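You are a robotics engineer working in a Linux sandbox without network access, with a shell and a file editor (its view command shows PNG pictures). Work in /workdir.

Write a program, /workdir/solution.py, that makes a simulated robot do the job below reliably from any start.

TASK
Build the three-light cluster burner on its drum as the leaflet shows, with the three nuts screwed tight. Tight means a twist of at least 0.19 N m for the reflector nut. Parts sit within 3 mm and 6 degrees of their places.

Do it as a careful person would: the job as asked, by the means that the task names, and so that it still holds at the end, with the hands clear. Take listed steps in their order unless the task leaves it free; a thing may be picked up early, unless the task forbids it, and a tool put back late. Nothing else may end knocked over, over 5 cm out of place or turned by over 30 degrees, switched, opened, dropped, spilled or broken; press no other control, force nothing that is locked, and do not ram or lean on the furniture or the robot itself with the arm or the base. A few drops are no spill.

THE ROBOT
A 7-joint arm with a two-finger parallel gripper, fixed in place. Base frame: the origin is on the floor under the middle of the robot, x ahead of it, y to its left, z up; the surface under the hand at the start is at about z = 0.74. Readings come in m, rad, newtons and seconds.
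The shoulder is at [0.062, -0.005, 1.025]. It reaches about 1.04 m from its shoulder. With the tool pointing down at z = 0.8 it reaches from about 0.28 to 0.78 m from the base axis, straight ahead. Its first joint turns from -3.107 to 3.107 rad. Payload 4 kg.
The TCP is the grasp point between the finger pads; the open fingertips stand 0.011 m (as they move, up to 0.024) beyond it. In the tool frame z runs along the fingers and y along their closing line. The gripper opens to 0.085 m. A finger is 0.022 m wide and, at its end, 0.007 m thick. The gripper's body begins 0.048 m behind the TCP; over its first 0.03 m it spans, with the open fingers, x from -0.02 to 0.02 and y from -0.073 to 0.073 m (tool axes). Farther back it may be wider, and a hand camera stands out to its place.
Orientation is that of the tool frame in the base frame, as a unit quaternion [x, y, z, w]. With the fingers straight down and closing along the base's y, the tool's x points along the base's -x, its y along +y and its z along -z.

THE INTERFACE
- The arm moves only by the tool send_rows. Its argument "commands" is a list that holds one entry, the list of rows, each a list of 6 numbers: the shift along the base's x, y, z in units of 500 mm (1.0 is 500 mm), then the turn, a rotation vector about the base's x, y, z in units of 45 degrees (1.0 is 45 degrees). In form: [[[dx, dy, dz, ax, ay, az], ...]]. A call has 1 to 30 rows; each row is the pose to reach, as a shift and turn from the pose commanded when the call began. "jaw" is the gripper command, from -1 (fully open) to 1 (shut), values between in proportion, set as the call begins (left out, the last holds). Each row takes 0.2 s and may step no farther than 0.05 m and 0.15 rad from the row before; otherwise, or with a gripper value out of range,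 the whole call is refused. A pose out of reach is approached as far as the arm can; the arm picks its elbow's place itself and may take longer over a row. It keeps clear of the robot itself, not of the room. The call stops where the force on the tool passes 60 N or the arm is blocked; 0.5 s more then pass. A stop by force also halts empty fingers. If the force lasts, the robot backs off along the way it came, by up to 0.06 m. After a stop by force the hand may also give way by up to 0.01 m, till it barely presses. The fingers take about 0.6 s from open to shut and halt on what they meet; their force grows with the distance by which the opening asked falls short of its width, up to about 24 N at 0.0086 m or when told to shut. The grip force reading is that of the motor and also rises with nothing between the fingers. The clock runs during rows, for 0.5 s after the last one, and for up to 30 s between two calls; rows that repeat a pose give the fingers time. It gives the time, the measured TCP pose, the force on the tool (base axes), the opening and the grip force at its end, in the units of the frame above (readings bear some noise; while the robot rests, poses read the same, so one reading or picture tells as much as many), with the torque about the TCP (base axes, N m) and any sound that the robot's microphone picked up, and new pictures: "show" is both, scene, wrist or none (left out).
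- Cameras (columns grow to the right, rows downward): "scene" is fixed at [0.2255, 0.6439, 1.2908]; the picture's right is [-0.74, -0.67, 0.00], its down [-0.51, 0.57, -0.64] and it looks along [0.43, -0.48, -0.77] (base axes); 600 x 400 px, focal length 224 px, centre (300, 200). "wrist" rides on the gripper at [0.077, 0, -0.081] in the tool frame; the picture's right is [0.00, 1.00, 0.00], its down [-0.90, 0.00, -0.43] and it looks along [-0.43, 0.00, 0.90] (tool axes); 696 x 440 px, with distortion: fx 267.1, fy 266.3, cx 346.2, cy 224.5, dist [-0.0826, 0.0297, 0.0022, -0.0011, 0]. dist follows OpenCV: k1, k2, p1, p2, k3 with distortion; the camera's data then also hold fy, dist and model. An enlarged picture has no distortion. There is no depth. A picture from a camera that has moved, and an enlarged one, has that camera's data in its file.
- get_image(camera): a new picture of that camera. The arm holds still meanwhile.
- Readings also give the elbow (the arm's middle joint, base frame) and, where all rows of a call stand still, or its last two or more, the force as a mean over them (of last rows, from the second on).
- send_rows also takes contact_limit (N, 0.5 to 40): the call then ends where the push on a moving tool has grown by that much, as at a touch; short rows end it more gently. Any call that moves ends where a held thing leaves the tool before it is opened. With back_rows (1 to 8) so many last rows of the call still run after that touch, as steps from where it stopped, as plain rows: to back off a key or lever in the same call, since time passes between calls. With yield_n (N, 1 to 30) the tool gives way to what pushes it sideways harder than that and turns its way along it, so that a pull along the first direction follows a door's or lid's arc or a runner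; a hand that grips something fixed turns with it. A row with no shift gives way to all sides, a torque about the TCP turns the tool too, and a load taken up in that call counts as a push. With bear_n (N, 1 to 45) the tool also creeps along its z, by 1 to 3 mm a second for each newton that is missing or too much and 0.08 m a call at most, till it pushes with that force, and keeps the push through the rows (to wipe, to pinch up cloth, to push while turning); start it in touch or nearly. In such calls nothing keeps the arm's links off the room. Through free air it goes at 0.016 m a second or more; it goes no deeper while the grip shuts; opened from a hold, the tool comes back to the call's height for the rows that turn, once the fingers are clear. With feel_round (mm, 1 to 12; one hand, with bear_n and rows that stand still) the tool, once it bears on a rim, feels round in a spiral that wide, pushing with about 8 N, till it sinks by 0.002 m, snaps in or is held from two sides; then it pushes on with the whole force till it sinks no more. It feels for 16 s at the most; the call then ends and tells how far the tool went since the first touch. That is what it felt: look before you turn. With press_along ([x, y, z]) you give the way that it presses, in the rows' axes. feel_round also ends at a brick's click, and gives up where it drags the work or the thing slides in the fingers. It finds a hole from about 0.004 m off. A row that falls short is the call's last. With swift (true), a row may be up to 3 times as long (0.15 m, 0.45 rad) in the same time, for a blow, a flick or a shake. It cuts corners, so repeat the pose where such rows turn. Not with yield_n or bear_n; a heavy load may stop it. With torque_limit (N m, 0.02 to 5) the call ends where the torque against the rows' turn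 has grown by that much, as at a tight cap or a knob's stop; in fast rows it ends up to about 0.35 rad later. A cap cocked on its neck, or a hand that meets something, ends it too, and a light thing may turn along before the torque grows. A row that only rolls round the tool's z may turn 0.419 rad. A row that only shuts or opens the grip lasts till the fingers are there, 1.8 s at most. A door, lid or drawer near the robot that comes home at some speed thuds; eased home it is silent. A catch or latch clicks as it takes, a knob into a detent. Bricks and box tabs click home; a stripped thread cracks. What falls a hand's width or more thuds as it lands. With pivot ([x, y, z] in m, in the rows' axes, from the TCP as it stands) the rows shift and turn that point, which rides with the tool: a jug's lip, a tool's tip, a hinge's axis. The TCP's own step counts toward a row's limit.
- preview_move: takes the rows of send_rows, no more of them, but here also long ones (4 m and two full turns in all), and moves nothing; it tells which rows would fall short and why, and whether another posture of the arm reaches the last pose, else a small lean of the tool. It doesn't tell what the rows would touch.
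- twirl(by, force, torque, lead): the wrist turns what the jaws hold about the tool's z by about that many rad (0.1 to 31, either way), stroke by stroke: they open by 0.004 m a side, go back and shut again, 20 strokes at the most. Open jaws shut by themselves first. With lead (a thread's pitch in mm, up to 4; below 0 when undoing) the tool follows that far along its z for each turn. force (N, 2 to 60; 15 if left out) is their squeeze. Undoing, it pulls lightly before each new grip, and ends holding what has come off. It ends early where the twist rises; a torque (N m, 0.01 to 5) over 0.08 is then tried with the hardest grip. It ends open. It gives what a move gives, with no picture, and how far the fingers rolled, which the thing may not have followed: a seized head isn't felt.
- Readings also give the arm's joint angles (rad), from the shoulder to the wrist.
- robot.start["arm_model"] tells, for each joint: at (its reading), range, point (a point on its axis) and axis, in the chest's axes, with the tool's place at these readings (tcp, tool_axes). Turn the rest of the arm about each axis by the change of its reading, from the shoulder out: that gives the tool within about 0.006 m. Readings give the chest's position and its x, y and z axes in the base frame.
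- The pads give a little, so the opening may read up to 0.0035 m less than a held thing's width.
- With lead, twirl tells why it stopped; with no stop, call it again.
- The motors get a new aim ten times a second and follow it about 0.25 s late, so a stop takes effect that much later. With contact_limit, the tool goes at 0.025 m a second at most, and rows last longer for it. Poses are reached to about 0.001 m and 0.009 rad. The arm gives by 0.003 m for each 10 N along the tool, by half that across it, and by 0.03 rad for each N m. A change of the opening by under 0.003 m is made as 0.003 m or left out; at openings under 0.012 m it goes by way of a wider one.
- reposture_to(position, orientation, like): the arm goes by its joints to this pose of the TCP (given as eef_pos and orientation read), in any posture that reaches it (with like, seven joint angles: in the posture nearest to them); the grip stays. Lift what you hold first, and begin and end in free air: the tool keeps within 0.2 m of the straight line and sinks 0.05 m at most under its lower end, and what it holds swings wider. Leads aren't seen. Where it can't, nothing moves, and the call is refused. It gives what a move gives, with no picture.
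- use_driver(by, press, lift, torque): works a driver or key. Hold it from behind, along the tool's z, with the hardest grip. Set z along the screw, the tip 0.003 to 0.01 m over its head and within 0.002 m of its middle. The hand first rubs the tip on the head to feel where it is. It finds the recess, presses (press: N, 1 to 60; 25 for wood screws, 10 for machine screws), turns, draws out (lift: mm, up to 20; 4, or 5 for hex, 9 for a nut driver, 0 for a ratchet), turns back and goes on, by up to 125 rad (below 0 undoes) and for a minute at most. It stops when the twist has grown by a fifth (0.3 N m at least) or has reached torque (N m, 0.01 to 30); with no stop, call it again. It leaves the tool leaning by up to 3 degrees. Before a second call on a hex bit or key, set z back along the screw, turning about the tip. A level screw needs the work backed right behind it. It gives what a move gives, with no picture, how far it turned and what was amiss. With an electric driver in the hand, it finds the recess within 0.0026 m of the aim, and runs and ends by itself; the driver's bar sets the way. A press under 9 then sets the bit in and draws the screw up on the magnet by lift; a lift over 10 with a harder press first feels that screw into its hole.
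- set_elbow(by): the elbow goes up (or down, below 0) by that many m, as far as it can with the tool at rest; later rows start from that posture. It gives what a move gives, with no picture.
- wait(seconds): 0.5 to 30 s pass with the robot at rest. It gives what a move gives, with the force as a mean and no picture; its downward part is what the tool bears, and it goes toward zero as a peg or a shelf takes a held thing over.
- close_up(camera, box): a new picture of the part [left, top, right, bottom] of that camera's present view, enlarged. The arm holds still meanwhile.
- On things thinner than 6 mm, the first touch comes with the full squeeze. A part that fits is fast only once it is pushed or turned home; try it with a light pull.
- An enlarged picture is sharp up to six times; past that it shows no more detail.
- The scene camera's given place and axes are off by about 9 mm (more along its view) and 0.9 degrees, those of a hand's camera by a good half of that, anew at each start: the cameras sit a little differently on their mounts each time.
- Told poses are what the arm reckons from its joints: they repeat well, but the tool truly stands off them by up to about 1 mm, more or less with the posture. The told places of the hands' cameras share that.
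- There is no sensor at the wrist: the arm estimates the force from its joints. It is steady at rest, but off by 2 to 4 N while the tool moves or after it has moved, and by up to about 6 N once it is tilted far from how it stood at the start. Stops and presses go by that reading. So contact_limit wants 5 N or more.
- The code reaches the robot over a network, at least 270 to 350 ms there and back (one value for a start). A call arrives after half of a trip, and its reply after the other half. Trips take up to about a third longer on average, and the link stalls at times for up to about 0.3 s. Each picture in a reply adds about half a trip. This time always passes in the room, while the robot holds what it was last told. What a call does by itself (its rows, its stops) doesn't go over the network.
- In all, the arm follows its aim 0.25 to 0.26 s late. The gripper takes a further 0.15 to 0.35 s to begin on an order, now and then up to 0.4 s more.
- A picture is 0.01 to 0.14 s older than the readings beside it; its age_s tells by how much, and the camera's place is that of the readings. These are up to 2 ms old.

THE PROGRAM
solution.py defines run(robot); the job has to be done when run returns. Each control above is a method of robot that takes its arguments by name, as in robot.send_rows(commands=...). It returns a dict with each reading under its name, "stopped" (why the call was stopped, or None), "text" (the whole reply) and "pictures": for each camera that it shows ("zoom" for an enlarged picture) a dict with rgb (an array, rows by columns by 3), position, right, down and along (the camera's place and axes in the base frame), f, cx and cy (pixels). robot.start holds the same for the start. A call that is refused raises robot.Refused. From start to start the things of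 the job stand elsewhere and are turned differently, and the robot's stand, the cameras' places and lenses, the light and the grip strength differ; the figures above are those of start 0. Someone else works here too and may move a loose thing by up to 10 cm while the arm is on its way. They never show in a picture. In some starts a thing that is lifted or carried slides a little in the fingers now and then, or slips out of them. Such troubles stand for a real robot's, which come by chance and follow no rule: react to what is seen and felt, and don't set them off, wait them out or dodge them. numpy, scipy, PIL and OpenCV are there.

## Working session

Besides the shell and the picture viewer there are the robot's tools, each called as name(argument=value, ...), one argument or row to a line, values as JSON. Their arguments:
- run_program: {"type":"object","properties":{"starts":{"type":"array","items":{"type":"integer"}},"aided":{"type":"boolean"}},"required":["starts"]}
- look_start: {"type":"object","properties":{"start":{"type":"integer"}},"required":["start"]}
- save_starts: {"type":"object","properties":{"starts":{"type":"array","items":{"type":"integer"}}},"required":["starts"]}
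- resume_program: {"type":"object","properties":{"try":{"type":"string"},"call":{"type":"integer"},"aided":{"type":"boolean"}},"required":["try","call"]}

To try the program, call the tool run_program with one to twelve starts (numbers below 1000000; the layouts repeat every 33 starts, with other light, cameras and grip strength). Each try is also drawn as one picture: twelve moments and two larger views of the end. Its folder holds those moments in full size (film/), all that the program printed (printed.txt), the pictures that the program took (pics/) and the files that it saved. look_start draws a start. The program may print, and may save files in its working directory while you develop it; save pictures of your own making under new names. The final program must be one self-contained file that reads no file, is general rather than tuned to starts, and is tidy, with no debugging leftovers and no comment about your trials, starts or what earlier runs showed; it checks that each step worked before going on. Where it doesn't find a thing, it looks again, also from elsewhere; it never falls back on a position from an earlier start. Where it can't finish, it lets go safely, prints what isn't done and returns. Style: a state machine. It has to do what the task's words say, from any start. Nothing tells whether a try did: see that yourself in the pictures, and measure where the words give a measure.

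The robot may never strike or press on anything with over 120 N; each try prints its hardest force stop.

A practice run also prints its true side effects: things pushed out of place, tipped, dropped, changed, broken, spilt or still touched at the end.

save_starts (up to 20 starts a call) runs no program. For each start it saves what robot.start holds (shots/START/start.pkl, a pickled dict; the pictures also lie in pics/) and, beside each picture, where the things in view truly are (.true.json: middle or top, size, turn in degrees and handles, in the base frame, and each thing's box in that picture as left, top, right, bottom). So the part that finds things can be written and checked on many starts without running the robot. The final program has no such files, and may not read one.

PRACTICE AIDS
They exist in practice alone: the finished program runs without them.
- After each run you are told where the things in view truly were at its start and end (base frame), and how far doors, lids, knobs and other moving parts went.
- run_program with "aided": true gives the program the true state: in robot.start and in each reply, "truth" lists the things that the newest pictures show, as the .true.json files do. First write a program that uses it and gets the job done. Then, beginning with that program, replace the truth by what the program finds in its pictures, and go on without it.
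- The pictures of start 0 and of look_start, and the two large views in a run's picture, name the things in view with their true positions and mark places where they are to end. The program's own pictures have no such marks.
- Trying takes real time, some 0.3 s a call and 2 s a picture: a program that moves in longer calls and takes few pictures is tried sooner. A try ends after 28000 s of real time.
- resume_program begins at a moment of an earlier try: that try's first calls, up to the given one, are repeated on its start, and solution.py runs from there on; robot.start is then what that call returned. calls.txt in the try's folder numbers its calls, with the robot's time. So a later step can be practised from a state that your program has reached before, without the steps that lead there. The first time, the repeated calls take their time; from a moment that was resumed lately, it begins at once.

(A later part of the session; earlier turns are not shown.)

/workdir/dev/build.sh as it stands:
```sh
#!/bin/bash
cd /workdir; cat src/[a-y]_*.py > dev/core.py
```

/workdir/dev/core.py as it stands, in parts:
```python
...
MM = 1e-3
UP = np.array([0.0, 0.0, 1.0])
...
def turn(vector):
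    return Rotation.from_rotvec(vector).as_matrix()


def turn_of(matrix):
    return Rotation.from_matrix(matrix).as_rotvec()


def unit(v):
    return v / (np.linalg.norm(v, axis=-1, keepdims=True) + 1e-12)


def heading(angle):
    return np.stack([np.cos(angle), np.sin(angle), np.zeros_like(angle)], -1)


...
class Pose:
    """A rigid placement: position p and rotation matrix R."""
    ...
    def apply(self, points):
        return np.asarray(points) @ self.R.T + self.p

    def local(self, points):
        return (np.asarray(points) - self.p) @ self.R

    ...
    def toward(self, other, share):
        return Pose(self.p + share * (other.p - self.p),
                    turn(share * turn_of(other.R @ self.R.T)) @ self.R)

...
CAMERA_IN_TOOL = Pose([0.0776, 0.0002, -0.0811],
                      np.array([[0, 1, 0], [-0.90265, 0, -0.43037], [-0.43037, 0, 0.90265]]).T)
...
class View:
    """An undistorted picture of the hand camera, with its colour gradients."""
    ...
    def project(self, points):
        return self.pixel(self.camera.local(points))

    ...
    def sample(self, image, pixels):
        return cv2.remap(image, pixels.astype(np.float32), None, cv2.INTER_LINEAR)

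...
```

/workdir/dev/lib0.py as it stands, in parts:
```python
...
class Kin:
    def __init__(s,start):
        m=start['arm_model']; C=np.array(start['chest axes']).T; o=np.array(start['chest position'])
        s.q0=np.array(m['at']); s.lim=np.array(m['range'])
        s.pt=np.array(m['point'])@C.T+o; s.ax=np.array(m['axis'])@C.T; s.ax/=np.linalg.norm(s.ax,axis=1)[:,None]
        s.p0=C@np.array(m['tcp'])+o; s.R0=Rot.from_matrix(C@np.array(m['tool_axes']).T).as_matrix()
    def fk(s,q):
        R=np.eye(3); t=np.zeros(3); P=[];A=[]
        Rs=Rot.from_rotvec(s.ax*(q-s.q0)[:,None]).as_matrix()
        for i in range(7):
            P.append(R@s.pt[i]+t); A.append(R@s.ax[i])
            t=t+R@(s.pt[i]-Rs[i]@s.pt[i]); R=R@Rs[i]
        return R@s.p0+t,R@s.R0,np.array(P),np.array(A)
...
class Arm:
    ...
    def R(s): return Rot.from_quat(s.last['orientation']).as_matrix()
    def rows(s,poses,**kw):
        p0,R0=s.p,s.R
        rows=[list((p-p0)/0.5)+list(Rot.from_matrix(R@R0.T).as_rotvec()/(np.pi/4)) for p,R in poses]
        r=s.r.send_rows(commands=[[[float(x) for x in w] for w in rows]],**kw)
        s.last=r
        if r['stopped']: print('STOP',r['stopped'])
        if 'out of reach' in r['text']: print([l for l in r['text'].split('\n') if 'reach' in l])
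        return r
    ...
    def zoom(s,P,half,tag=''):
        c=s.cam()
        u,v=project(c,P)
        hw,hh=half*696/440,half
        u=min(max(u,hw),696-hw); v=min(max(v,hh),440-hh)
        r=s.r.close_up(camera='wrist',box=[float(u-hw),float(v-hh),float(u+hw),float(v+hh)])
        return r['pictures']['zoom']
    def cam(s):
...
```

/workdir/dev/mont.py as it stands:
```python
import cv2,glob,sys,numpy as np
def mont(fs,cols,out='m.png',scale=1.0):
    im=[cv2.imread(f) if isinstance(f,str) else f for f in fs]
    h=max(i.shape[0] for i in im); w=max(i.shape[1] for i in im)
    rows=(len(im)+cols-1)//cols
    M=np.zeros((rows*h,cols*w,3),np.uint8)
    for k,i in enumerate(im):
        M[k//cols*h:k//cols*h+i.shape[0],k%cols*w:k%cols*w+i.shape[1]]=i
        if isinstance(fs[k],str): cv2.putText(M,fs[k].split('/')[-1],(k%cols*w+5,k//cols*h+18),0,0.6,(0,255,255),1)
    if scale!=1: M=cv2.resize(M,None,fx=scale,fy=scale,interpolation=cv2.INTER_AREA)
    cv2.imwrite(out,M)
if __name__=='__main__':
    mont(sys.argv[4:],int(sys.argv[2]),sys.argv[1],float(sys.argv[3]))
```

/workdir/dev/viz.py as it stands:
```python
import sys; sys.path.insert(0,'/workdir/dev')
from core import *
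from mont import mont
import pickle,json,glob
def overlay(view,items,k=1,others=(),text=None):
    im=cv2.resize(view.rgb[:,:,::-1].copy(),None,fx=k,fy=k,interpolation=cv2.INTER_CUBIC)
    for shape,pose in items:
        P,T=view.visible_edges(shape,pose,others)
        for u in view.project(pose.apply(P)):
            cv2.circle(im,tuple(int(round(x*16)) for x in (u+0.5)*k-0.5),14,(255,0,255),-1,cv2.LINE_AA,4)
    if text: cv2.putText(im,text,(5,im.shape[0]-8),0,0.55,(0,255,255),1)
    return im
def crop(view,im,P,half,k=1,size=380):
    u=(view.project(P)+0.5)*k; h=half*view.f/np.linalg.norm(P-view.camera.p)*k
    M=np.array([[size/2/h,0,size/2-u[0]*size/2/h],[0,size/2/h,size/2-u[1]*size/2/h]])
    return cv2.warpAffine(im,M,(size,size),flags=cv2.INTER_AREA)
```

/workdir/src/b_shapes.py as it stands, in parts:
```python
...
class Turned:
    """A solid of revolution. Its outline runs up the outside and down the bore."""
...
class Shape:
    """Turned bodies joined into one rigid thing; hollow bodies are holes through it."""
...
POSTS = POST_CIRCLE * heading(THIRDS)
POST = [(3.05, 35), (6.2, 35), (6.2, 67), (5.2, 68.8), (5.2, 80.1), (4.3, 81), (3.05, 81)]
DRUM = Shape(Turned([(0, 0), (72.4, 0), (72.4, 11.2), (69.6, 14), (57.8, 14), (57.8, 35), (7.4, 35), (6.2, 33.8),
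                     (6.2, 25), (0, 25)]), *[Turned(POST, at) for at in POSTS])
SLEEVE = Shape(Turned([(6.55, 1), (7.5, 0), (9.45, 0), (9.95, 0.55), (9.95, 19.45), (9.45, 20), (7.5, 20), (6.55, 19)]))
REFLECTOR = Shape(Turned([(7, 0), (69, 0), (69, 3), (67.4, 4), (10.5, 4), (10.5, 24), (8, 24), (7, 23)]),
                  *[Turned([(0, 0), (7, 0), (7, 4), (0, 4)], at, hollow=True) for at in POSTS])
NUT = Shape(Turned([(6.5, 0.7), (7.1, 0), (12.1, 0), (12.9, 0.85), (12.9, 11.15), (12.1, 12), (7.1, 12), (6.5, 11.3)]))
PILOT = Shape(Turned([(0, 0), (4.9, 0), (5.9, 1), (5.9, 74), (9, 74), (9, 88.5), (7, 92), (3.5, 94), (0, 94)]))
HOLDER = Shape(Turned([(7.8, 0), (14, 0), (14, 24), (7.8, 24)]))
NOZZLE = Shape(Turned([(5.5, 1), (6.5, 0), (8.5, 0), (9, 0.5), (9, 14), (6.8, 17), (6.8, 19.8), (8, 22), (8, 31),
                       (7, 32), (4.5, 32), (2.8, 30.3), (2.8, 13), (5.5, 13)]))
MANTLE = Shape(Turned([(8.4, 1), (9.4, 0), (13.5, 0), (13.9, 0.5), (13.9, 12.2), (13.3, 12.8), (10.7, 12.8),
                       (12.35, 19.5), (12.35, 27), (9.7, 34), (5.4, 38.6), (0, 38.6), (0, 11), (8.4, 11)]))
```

run_program(
  starts=[0],
)

```text
start 0: the program ran to its end; ended at 73 s after 44 calls; force stops 0; side effects: none; picture: runs/008_start0/film.png
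truly, at the start (base frame, m): cluster drum middle [0.461, 0.368, 0.78], turned -86.0 degrees; spacer sleeve middle [0.341, 0.652, 0.76], turned -16.0 degrees; clay nozzle middle [0.371, 0.165, 0.766], turned -2.0 degrees; round mantle middle [0.456, 0.18, 0.77], turned 107.0 degrees; spacer sleeve middle [0.381, 0.612, 0.76], turned -151.0 degrees; clay nozzle middle [0.317, -0.005, 0.766], turned -147.0 degrees; round mantle middle [0.309, 0.213, 0.77], turned 124.0 degrees; spacer sleeve middle [0.379, 0.573, 0.76], turned -175.0 degrees; clay nozzle middle [0.404, 0.019, 0.766], turned 126.0 degrees; round mantle middle [0.569, -0.107, 0.753], turned -108.0 degrees; enamel reflector middle [0.512, 0.579, 0.762], turned 5.0 degrees; pilot tube middle [0.483, 0.737, 0.797], turned -86.0 degrees; reflector nut middle [0.355, 0.2, 0.756], turned -90.0 degrees; reflector nut middle [0.328, 0.137, 0.756], turned 102.0 degrees; reflector nut middle [0.539, 0.225, 0.756], turned 112.0 degrees; cluster burner parts board middle [0.445, 0.12, 0.745], turned -90.0 degrees
truly, at the end (base frame, m): cluster drum middle [0.461, 0.368, 0.78], turned -86.0 degrees; spacer sleeve middle [0.341, 0.652, 0.76], turned -16.0 degrees; clay nozzle middle [0.371, 0.165, 0.766], turned -2.0 degrees; round mantle middle [0.456, 0.18, 0.77], turned 107.0 degrees; spacer sleeve middle [0.381, 0.612, 0.76], turned -151.0 degrees; clay nozzle middle [0.317, -0.005, 0.766], turned -147.0 degrees; round mantle middle [0.309, 0.213, 0.77], turned 124.0 degrees; spacer sleeve middle [0.379, 0.573, 0.76], turned -175.0 degrees; clay nozzle middle [0.404, 0.019, 0.766], turned 126.0 degrees; enamel reflector middle [0.512, 0.579, 0.762], turned 5.0 degrees; pilot tube middle [0.483, 0.737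, 0.797], turned -86.0 degrees; reflector nut middle [0.355, 0.2, 0.756], turned -90.0 degrees; reflector nut middle [0.328, 0.137, 0.756], turned 102.0 degrees; reflector nut middle [0.539, 0.225, 0.756], turned 112.0 degrees; cluster burner parts board middle [0.445, 0.12, 0.745], turned -90.0 degrees
nded pose now lies on the row's line, as far along as the tool got
time: 53.5
eef_pos: [0.6202, -0.0004, 0.7643]
orientation: [1.0, 0.0, -0.001, 0.0]
force: [0.2, -0.6, 1.2]
moment: [0.05, 0.17, 0.08]
opening: 0.0229
grasp_force: 0.1
joint angles: [0.087, 0.901, 0.161, 1.421, -0.171, 0.836, 0.129]
elbow: [0.389, 0.0229, 1.2861]
joints allow a turn about the tool's z of: [3.84, -3.665]
chest position: [-0.0001, -0.0, 1.0249]
chest axes: [[1.0, 0.0, 0.0], [0.0, 1.0, 0.0], [0.0, 0.0, 1.0]]
stopped in row 12: the force on the tool changed by as much as was asked; the commanded pose now lies on the row's line, as far along as the tool got
wait [0.6197, 0.0004, 0.7644] [0.5, -0.9, 0.8] 0.0229
up [ 0.0003 -0.0005  0.0195] [-0.6, 0.0, 0.3]
before [0.6198, -0.0001, 0.7795] [-0.6, 0.6, -1.0]
STOP stopped in row 12: the force on the tool changed by as much as was asked; the commanded pose now lies on the row's line, as far along as the tool got
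time: 62.3
eef_pos: [0.6196, 0.0003, 0.7625]
orientation: [1.0, 0.0, 0.0, 0.0]
force: [-0.9, 0.5, 0.7]
moment: [-0.16, -0.06, 0.02]
opening: 0.0429
grasp_force: 0.1
joint angles: [0.086, 0.901, 0.157, 1.424, -0.166, 0.829, 0.124]
elbow: [0.3901, 0.0232, 1.285]
joints allow a turn about the tool's z of: [3.84, -3.665]
chest position: [-0.0001, -0.0, 1.0249]
chest axes: [[1.0, 0.0, 0.0], [0.0, 1.0, 0.0], [0.0, 0.0, 1.0]]
stopped in row 12: the force on the tool changed by as much as was asked; the commanded pose now lies on the row's line, as far along as the tool got
wait [0.6197, 0.0003, 0.7625] [-0.7, 0.5, 0.6] 0.0429
up [ 0.0003 -0.0006  0.0195] [-0.2, 1.2, 0.6]
before [0.4996, 0.1004, 0.7798] [-0.1, -0.7, -0.5]
STOP stopped in row 5: the force on the tool changed by as much as was asked; the commanded pose now lies on the row's line, as far along as the tool got
time: 70.3
eef_pos: [0.4998, 0.1005, 0.774]
orientation: [1.0, 0.0, -0.001, 0.0]
force: [-1.2, -0.2, 1.0]
moment: [0.14, -0.02, 0.03]
opening: 0.0229
grasp_force: 0.0
joint angles: [0.321, 0.712, 0.148, 1.838, -0.171, 0.606, -0.066]
elbow: [0.3229, 0.0821, 1.3429]
joints allow a turn about the tool's z of: [3.84, -4.189]
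chest position: [-0.0001, -0.0, 1.0249]
chest axes: [[1.0, 0.0, 0.0], [0.0, 1.0, 0.0], [0.0, 0.0, 1.0]]
stopped in row 5: the force on the tool changed by as much as was asked; the commanded pose now lies on the row's line, as far along as the tool got
wait [0.5001, 0.1006, 0.774] [-0.9, 0.0, 0.6] 0.0229
up [ 0.0004 -0.0003  0.0201] [0.7, 0.3, 0.3]
```

```bash
cd /workdir; head -30 runs/008_start0/printed.txt | cut -c1-200; fs=(runs/008_start0/pics/*zoom.png); python3 dev/mont.py m.png 2 1 ${fs[@]:0:4};  python3 dev/mont.py m2.png 4 0.5 ${fs[@]:4:7}
```

```text
0.0429 0.1
0.0215 0.0
-1 26.6 0.0851 0.1
-0.5 28.7 0.064 0.0
0 30.6 0.0429 0.1
0.3 32.4 0.03 0.0
0.6 34.1 0.0166 0.1
0.8 35.9 0.0081 0.0
1 37.8 0.0 19.5
before [0.6196, -0.0003, 0.7803] [0.4, 0.8, -0.5]
STOP stopped in row 11: the force on the tool changed by as much as was asked; the commanded pose now lies on the row's line, as far along as the tool got
time: 44.8
eef_pos: [0.6198, 0.0005, 0.7642]
orientation: [1.0, -0.001, -0.002, 0.002]
force: [0.8, -0.9, 0.4]
moment: [0.1, 0.26, -0.02]
opening: 0.0
grasp_force: 19.4
joint angles: [0.093, 0.901, 0.168, 1.419, -0.173, 0.84, 0.127]
elbow: [0.3899, 0.0249, 1.2849]
joints allow a turn about the tool's z of: [3.84, -3.665]
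chest position: [-0.0001, -0.0, 1.0249]
chest axes: [[1.0, 0.0, 0.0], [0.0, 1.0, 0.0], [0.0, 0.0, 1.0]]
stopped in row 11: the force on the tool changed by as much as was asked; the commanded pose now lies on the row's line, as far along as the tool got
wait [0.6199, 0.0005, 0.7642] [0.8, -0.9, 0.7] 0.0
up [-1.e-04  0.e+00  2.e-02] [-0.1, 1.1, -0.5]
before [0.6203, 0.0006, 0.7793] [0.0, 0.9, 0.6]
STOP stopped in row 12: the force on the tool changed by as much as was asked; the commanded pose now lies on the row's line, as far along as the tool got
time: 53.5
eef_pos: [0.6202, -0.0004, 0.7643]
```

View /workdir/m.png

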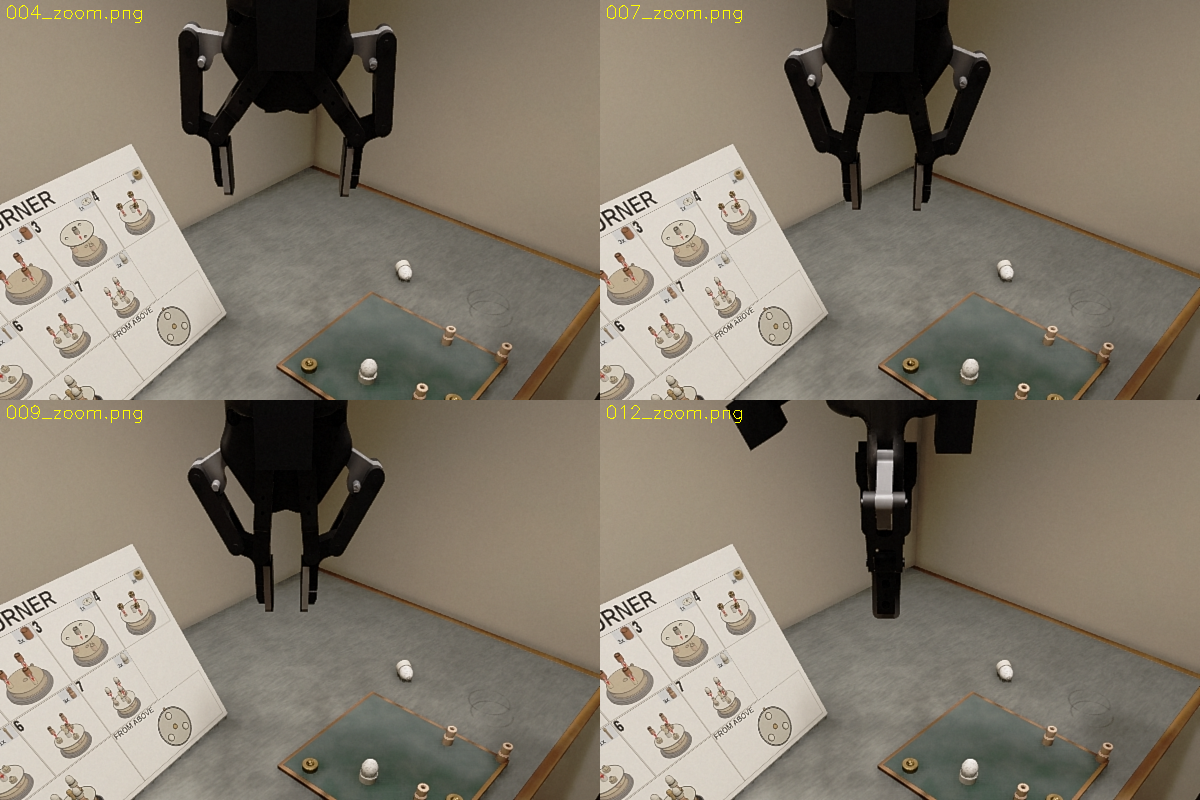

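View /workdir/m2.png

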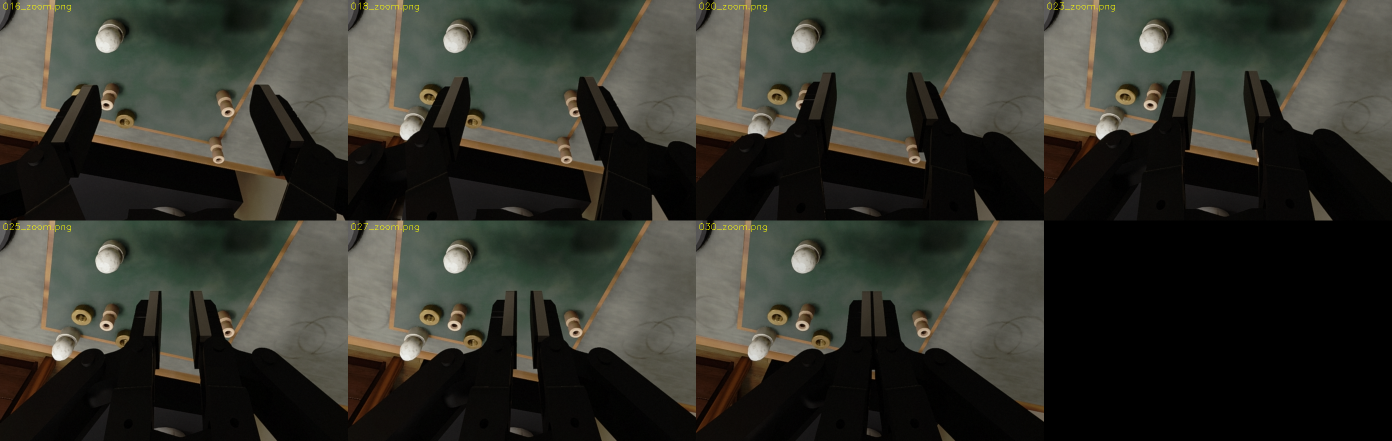

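```bash
cd /workdir; cat > dev/grip.py <<'E'
from viz import *
D=pickle.load(open('runs/008_start0/grip.pkl','rb'))
ims=[]
for (tag,z,r) in [D[0],D[2],D[3]]:
    T=Pose(r['eef_pos'],Rotation.from_quat(r['orientation']).as_matrix())
    v=View(z,0.08,Pose())
    a,b=np.meshgrid(np.arange(-120,120,0.5),np.arange(-170,40,0.5))
    P=np.stack([a*0,a,b],-1) if tag=='front' else np.stack([a,a*0,b],-1)
    im=v.sample((255*(z['rgb']/255.)**0.5).astype(np.uint8)[:,:,::-1].copy(),v.project(T.apply(P*MM)))
    for k in range(-120,120,20): cv2.line(im,((k+120)*2,0),((k+120)*2,420),(0,200,0),1); cv2.putText(im,str(k),((k+120)*2+1,415),0,0.35,(0,0,255),1)
    for k in range(-160,40,20): cv2.line(im,(0,(k+170)*2),(480,(k+170)*2),(0,200,0),1); cv2.putText(im,str(k),(0,(k+170)*2-2),0,0.35,(0,0,255),1)
    ims.append(im)
mont(ims,3)
E
python3 dev/grip.py
```

```text
(no output)
```

View /workdir/m.png

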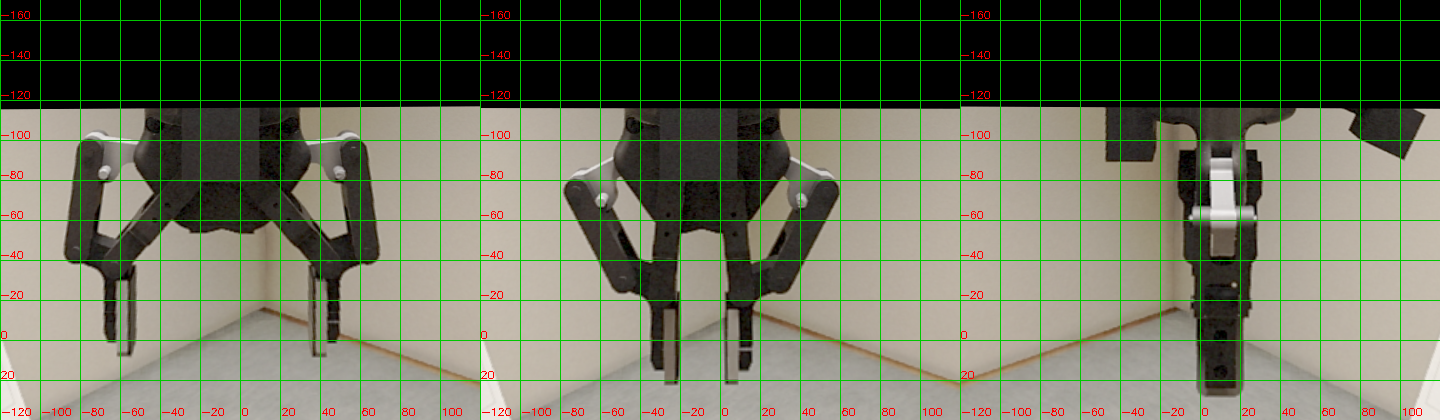

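```bash
cd /workdir; python3 - <<'E'
s=open('src/b_shapes.py').read()
i=s.index('POST = [')
s=s[:i]+'''POST = [(3.05, 35), (6.2, 35), (6.2, 67), (5.2, 68.8), (5.2, 80.1), (4.3, 81), (3.05, 81)]
DRUM = Shape(Turned([(0, 0), (72.4, 0), (72.4, 11.2), (69.6, 14), (57.8, 14), (57.8, 35), (7.4, 35), (6.2, 33.8),
                     (6.2, 25), (0, 25)]), *[Turned(POST, at) for at in POSTS])
SLEEVE = Shape(Turned([(6.5, 1), (7.45, 0), (9.38, 0), (9.88, 0.55), (9.88, 19.3), (9.38, 19.85), (7.45, 19.85),
                       (6.5, 18.85)]))
REFLECTOR = Shape(Turned([(7, 0), (69, 0), (69, 3), (67.4, 4), (10.5, 4), (10.5, 24), (8, 24), (7, 23)]),
                  *[Turned([(0, 0), (7, 0), (7, 4), (0, 4)], at, hollow=True) for at in POSTS])
NUT = Shape(Turned([(6.4, 0.7), (7, 0), (11.95, 0), (12.75, 0.85), (12.75, 11), (11.95, 11.85), (7, 11.85),
                    (6.4, 11.15)]))
PILOT = Shape(Turned([(0, 0), (4.8, 0), (5.8, 1), (5.8, 72.4), (8.8, 72.4), (8.8, 86.6), (6.85, 90), (3.4, 92),
                      (0, 92)]))
HOLDER = Shape(Turned([(7.6, 0), (13.7, 0), (13.7, 23.4), (7.6, 23.4)]))
NOZZLE = Shape(Turned([(5.4, 1), (6.4, 0), (8.35, 0), (8.83, 0.5), (8.83, 13.75), (6.67, 16.7), (6.67, 19.4),
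                       (7.85, 21.6), (7.85, 30.4), (6.87, 31.4), (4.4, 31.4), (2.75, 29.7), (2.75, 13), (5.4, 13)]))
MANTLE = Shape(Turned([(8.3, 1), (9.3, 0), (13.3, 0), (13.78, 0.5), (13.78, 12.1), (13.2, 12.7), (10.6, 12.7),
                       (12.25, 19.3), (12.25, 26.8), (9.6, 33.7), (5.35, 38.3), (0, 38.3), (0, 11), (8.3, 11)]))


'''
open('src/b_shapes.py','w').write(s)
E
cat > src/e_arm.py <<'E'
# ---------------------------------------------------------------- the arm

FULL_OPENING = 0.085


def tool_axes(yaw, tilt):
    """Fingers closing level, the camera's side toward yaw, the fingers leaning that way by tilt."""
    return turn(yaw * UP) @ turn([0, -tilt, 0]) @ np.diag([1.0, -1.0, -1.0])


def wrap(angle):
    return (angle + np.pi) % (2 * np.pi) - np.pi


class Arm:
    """Motion, grip and pictures, with a model of what the arm can reach."""

    def __init__(self, robot):
        self.robot = robot
        self.reading = robot.start
        self.aim = self.pose
        self.mount = Pose()
        model = robot.start["arm_model"]
        chest = Pose(robot.start["chest position"], np.array(robot.start["chest axes"]).T)
        joints = chest.apply(model["point"])
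        self.shoulder = np.array([joints[0][0], joints[0][1], joints[1][2]])
        self.upper = np.linalg.norm(joints[3] - joints[1])
        self.fore = np.linalg.norm(joints[5] - joints[3])
        self.hand = np.linalg.norm(chest.apply(model["tcp"]) - joints[5])

    @property
    def pose(self):
        return Pose(self.reading["eef_pos"], Rotation.from_quat(self.reading["orientation"]).as_matrix())

    @property
    def opening(self):
        return self.reading["opening"]

    def bearing(self, point):
        return float(np.arctan2(point[1] - self.shoulder[1], point[0] - self.shoulder[0]))

    def wrist(self, pose):
        return pose.p - self.hand * pose.axis

    def posture(self, pose):
        """The seven joint angles, elbow up, that reach this pose; None if it is out of easy reach."""
        w = self.wrist(pose) - self.shoulder
        d = np.linalg.norm(w)
        if not 0.30 < d < self.upper + self.fore - 0.002:
            return None
        q1 = np.arctan2(w[1], w[0])
        q4 = np.pi - np.arccos((self.upper ** 2 + self.fore ** 2 - d * d) / (2 * self.upper * self.fore))
        q2 = np.arccos(w[2] / d) - np.arccos((self.upper ** 2 + d * d - self.fore ** 2) / (2 * self.upper * d))
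        forearm = turn(q1 * UP) @ turn([0, q2 + q4, 0])
        a, q6, b = Rotation.from_matrix(forearm.T @ pose.R @ np.diag([-1.0, -1.0, 1.0])).as_euler("ZYZ")
        if abs(a) > 2.2:
            a, q6, b = wrap(a + np.pi), -q6, wrap(b + np.pi)
        if abs(q6) > 1.97 or abs(b) > 2.75:
            return None
        return np.array([q1, q2, 0.0, q4, -a, q6, -b])

    def stretch(self, pose):
        """How much farther the wrist could go from the shoulder."""
        return self.upper + self.fore - np.linalg.norm(self.wrist(pose) - self.shoulder)

    def note(self, reply):
        self.reading = reply
        self.aim = self.pose
        return reply

    def send(self, poses, **options):
        """Runs the poses as rows. Tells whether all of them were carried out."""
        for first in range(0, len(poses), 30):
            batch = poses[first:first + 30]
            rows = [[float(x) for x in (*(q.p - self.aim.p) / 0.5, *turn_of(q.R @ self.aim.R.T) / (np.pi / 4))]
                    for q in batch]
            reply = self.note(self.robot.send_rows(commands=[rows], **options))
            if reply["stopped"] or "out of reach" in reply["text"]:
                return False
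            self.aim = batch[-1].toward(self.pose, 0.5)
        return True

    def between(self, start, goal, share):
        """A pose on the straight way, turning so that the wrist never winds past its end."""
        yaws = [np.arctan2(q.R[0, 1], -q.R[1, 1]) for q in (start, goal)]
        yaws = [self.bearing(q.p) + wrap(yaw - self.bearing(q.p)) for q, yaw in zip((start, goal), yaws)]
        a, b = (Pose(q.p, turn(-yaw * UP) @ q.R) for q, yaw in zip((start, goal), yaws))
        level = a.toward(b, share)
        return Pose(level.p, turn((yaws[0] + share * (yaws[1] - yaws[0])) * UP) @ level.R)

    def path(self, start, goal, step=0.045):
        """Rows from start to goal, with a soft start and end."""
        near = self.between(start, goal, 0.1)
        angle = 10 * np.linalg.norm(turn_of(near.R @ start.R.T))
        count = max(np.linalg.norm(goal.p - start.p) / step, angle / 0.13)
        speeds = np.r_[0.5, np.ones(int(np.ceil(max(count - 1, 0)))), 0.5]
        return [self.between(start, goal, s) for s in np.cumsum(speeds) / speeds.sum()]

    def jaw(self, opening):
        return float(np.clip(1 - 2 * opening / FULL_OPENING, -1, 1))

    def move(self, *goals, step=0.045, opening=None, **options):
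        poses, start = [], self.aim
        for goal in goals:
            poses += self.path(start, goal, step)
            start = goal
        if opening is not None:
            options["jaw"] = self.jaw(opening)
        return self.send(poses + [start], **options)

    def grip(self, opening):
        self.send([self.aim], jaw=self.jaw(opening))

    def reposture(self, pose):
        """Goes to the pose by the joints, with the elbow up."""
        posture = self.posture(pose)
        try:
            self.note(self.robot.reposture_to(
                position=[float(x) for x in pose.p], like=None if posture is None else [float(x) for x in posture],
                orientation=[float(x) for x in Rotation.from_matrix(pose.R).as_quat()]))
        except self.robot.Refused:
            return False
        return np.linalg.norm(self.pose.p - pose.p) < 0.005

    def viewpoint(self, point, yaw, tilt, distance):
        """The tool's pose from which the camera looks straight at a point."""
        camera = Pose(R=tool_axes(yaw, tilt)) @ CAMERA_IN_TOOL @ self.mount
        return Pose(point - distance * camera.axis - camera.p, tool_axes(yaw, tilt))

    def look(self, point, half):
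        """An enlarged picture that spans half to either side of the point, up and down."""
        lens = self.robot.start["pictures"]["wrist"]
        size = np.array(lens["rgb"].shape[1::-1], float)
        q = (self.pose @ CAMERA_IN_TOOL @ self.mount).local(point)
        extent = size * np.clip(lens["f"] * half / max(q[2], 0.02) / size[1], 1 / 12, 0.48)
        middle = np.array([lens["cx"], lens["cy"]]) + lens["f"] * q[:2] / max(q[2], 0.02)
        middle = np.clip(middle, extent, size - extent)
        reply = self.robot.close_up(camera="wrist", box=[float(x) for x in (*middle - extent, *middle + extent)])
        return View(reply["pictures"]["zoom"], self.opening, self.mount)


E
dev/build.sh; cat > dev/t2.py <<'E'
from viz import *
import lib0,types
d=pickle.load(open('shots/0/start.pkl','rb'))
a=Arm(types.SimpleNamespace(start=d)); k=lib0.Kin(d)
print(a.shoulder,a.upper,a.fore,a.hand)
for p,yaw,tilt in [((0.5,0.1,0.9),0.2,0),((0.5,0.1,0.9),1.2,0),((0.5,0.3,0.9),1.2,0.6),((0.5,0.3,0.85),-0.5,1.0),((0.5,0.3,0.85),2,-0.5),((0.55,0.3,0.85),.5,0.9),((0.6,0.78,0.8),.9,0.9)]:
    P=Pose(p,tool_axes(yaw,tilt)); q=a.posture(P)
    if q is None: print(None); continue
    pp,RR,_,_=k.fk(q); print(q.round(2),(pp-P.p).round(3),turn_of(RR@P.R.T).round(3))
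E
python3 dev/t2.py
```

```text
[5.9900e-02 2.4000e-05 1.0249e+00] 0.42073114550219837 0.31445639625431304 0.30950163165993433
[ 0.22  0.49  0.    1.72  0.    0.94 -0.02] [-0.     0.001  0.   ] [0. 0. 0.]
[0.22 0.49 0.   1.72 0.   0.94 0.98] [-0.     0.002  0.   ] [0. 0. 0.]
[ 0.35  0.49  0.    1.95 -1.04  0.51  1.74] [-0.     0.001  0.   ] [0. 0. 0.]
[ 1.11  0.88  0.    1.76  1.24  1.09 -2.57] [-0.001  0.    -0.   ] [-0.  0.  0.]
[0.85 0.86 0.   1.32 0.48 1.23 0.92] [-0.001  0.001 -0.   ] [-0.  0.  0.]
[ 0.59  0.69  0.    2.24 -0.1  -0.69  0.03] [-0.001  0.001  0.   ] [-0.  0.  0.]
[ 0.99  1.38  0.    0.55  0.22  0.32 -0.27] [-0.001  0.001  0.   ] [-0.  0.  0.]
```

```bash
cd /workdir; python3 - <<'E'
s=open('src/e_arm.py').read()
i=s.index('    def viewpoint'); j=s.index('    def look(')
s=s[:i]+'''    def vantage(self, point, distance, tilt=0.25, side=0.0):
        """A pose within reach from which the point is seen clear of the fingers, near the tilt and side asked."""
        options = [(t, s) for t in np.arange(-0.5, 1.2, 0.05) for s in side + np.arange(-3, 4) * 0.2]
        for t, s in sorted(options, key=lambda o: abs(o[0] - tilt) + abs(o[1] - side)):
            R = tool_axes(self.bearing(point) + s, t)
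            camera = Pose(R=R) @ CAMERA_IN_TOOL
            pose = Pose(point - camera.apply(distance * unit(np.array([0, -0.2, 1]))), R)
            if self.posture(pose) is not None and self.stretch(pose) > 0.015:
                return pose
        return None

'''+s[j:]
open('src/e_arm.py','w').write(s)
E
dev/build.sh; cat dev/core.py > solution.py; cat >> solution.py <<'E'
import pickle
def run(robot):
    arm=Arm(robot); D=[]
    real=robot.close_up
    class Rec:
        def __getattr__(s,k): return getattr(robot,k)
        def close_up(s,**k):
            r=robot.close_up(**k); D.append((tag,r['pictures']['zoom'],arm.opening,r.get('truth'))); return r
    arm.robot=Rec()
    first=True; tag='survey'
    for rho,b in [(0.36,0.75),(0.36,-0.35),(0.62,-0.15),(0.62,0.5),(0.88,0.75),(0.88,1.15),(0.62,1.1)]:
        P=np.r_[arm.shoulder[:2],0.75]+rho*heading(b)
        q=arm.vantage(P,0.36)
        ok=arm.reposture(q) if first else arm.move(q)
        first=False
        print(ok,np.round(arm.reading['joint angles'],1),np.round((arm.pose.p-q.p)*1000,1))
        arm.look(P,0.15)
    tag='cal'
    d=np.array([t['centre'] for t in robot.start['truth'] if t['name']=='cluster drum'][0])+[0,0,0.015]
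    for tilt,side,dist in [(0.0,0,0.24),(-0.1,1.9,0.22),(-0.1,-1.9,0.22),(0.7,-0.6,0.24),(0.7,0.6,0.24)]:
        q=arm.vantage(d,dist,tilt,side); ok=arm.move(q)
        print(ok,np.round(arm.reading['joint angles'],1),np.round((arm.pose.p-q.p)*1000,1),q.p.round(3))
        arm.look(d,0.075)
    pickle.dump(D,open('survey.pkl','wb'))
E
```

```text
(no output)
```

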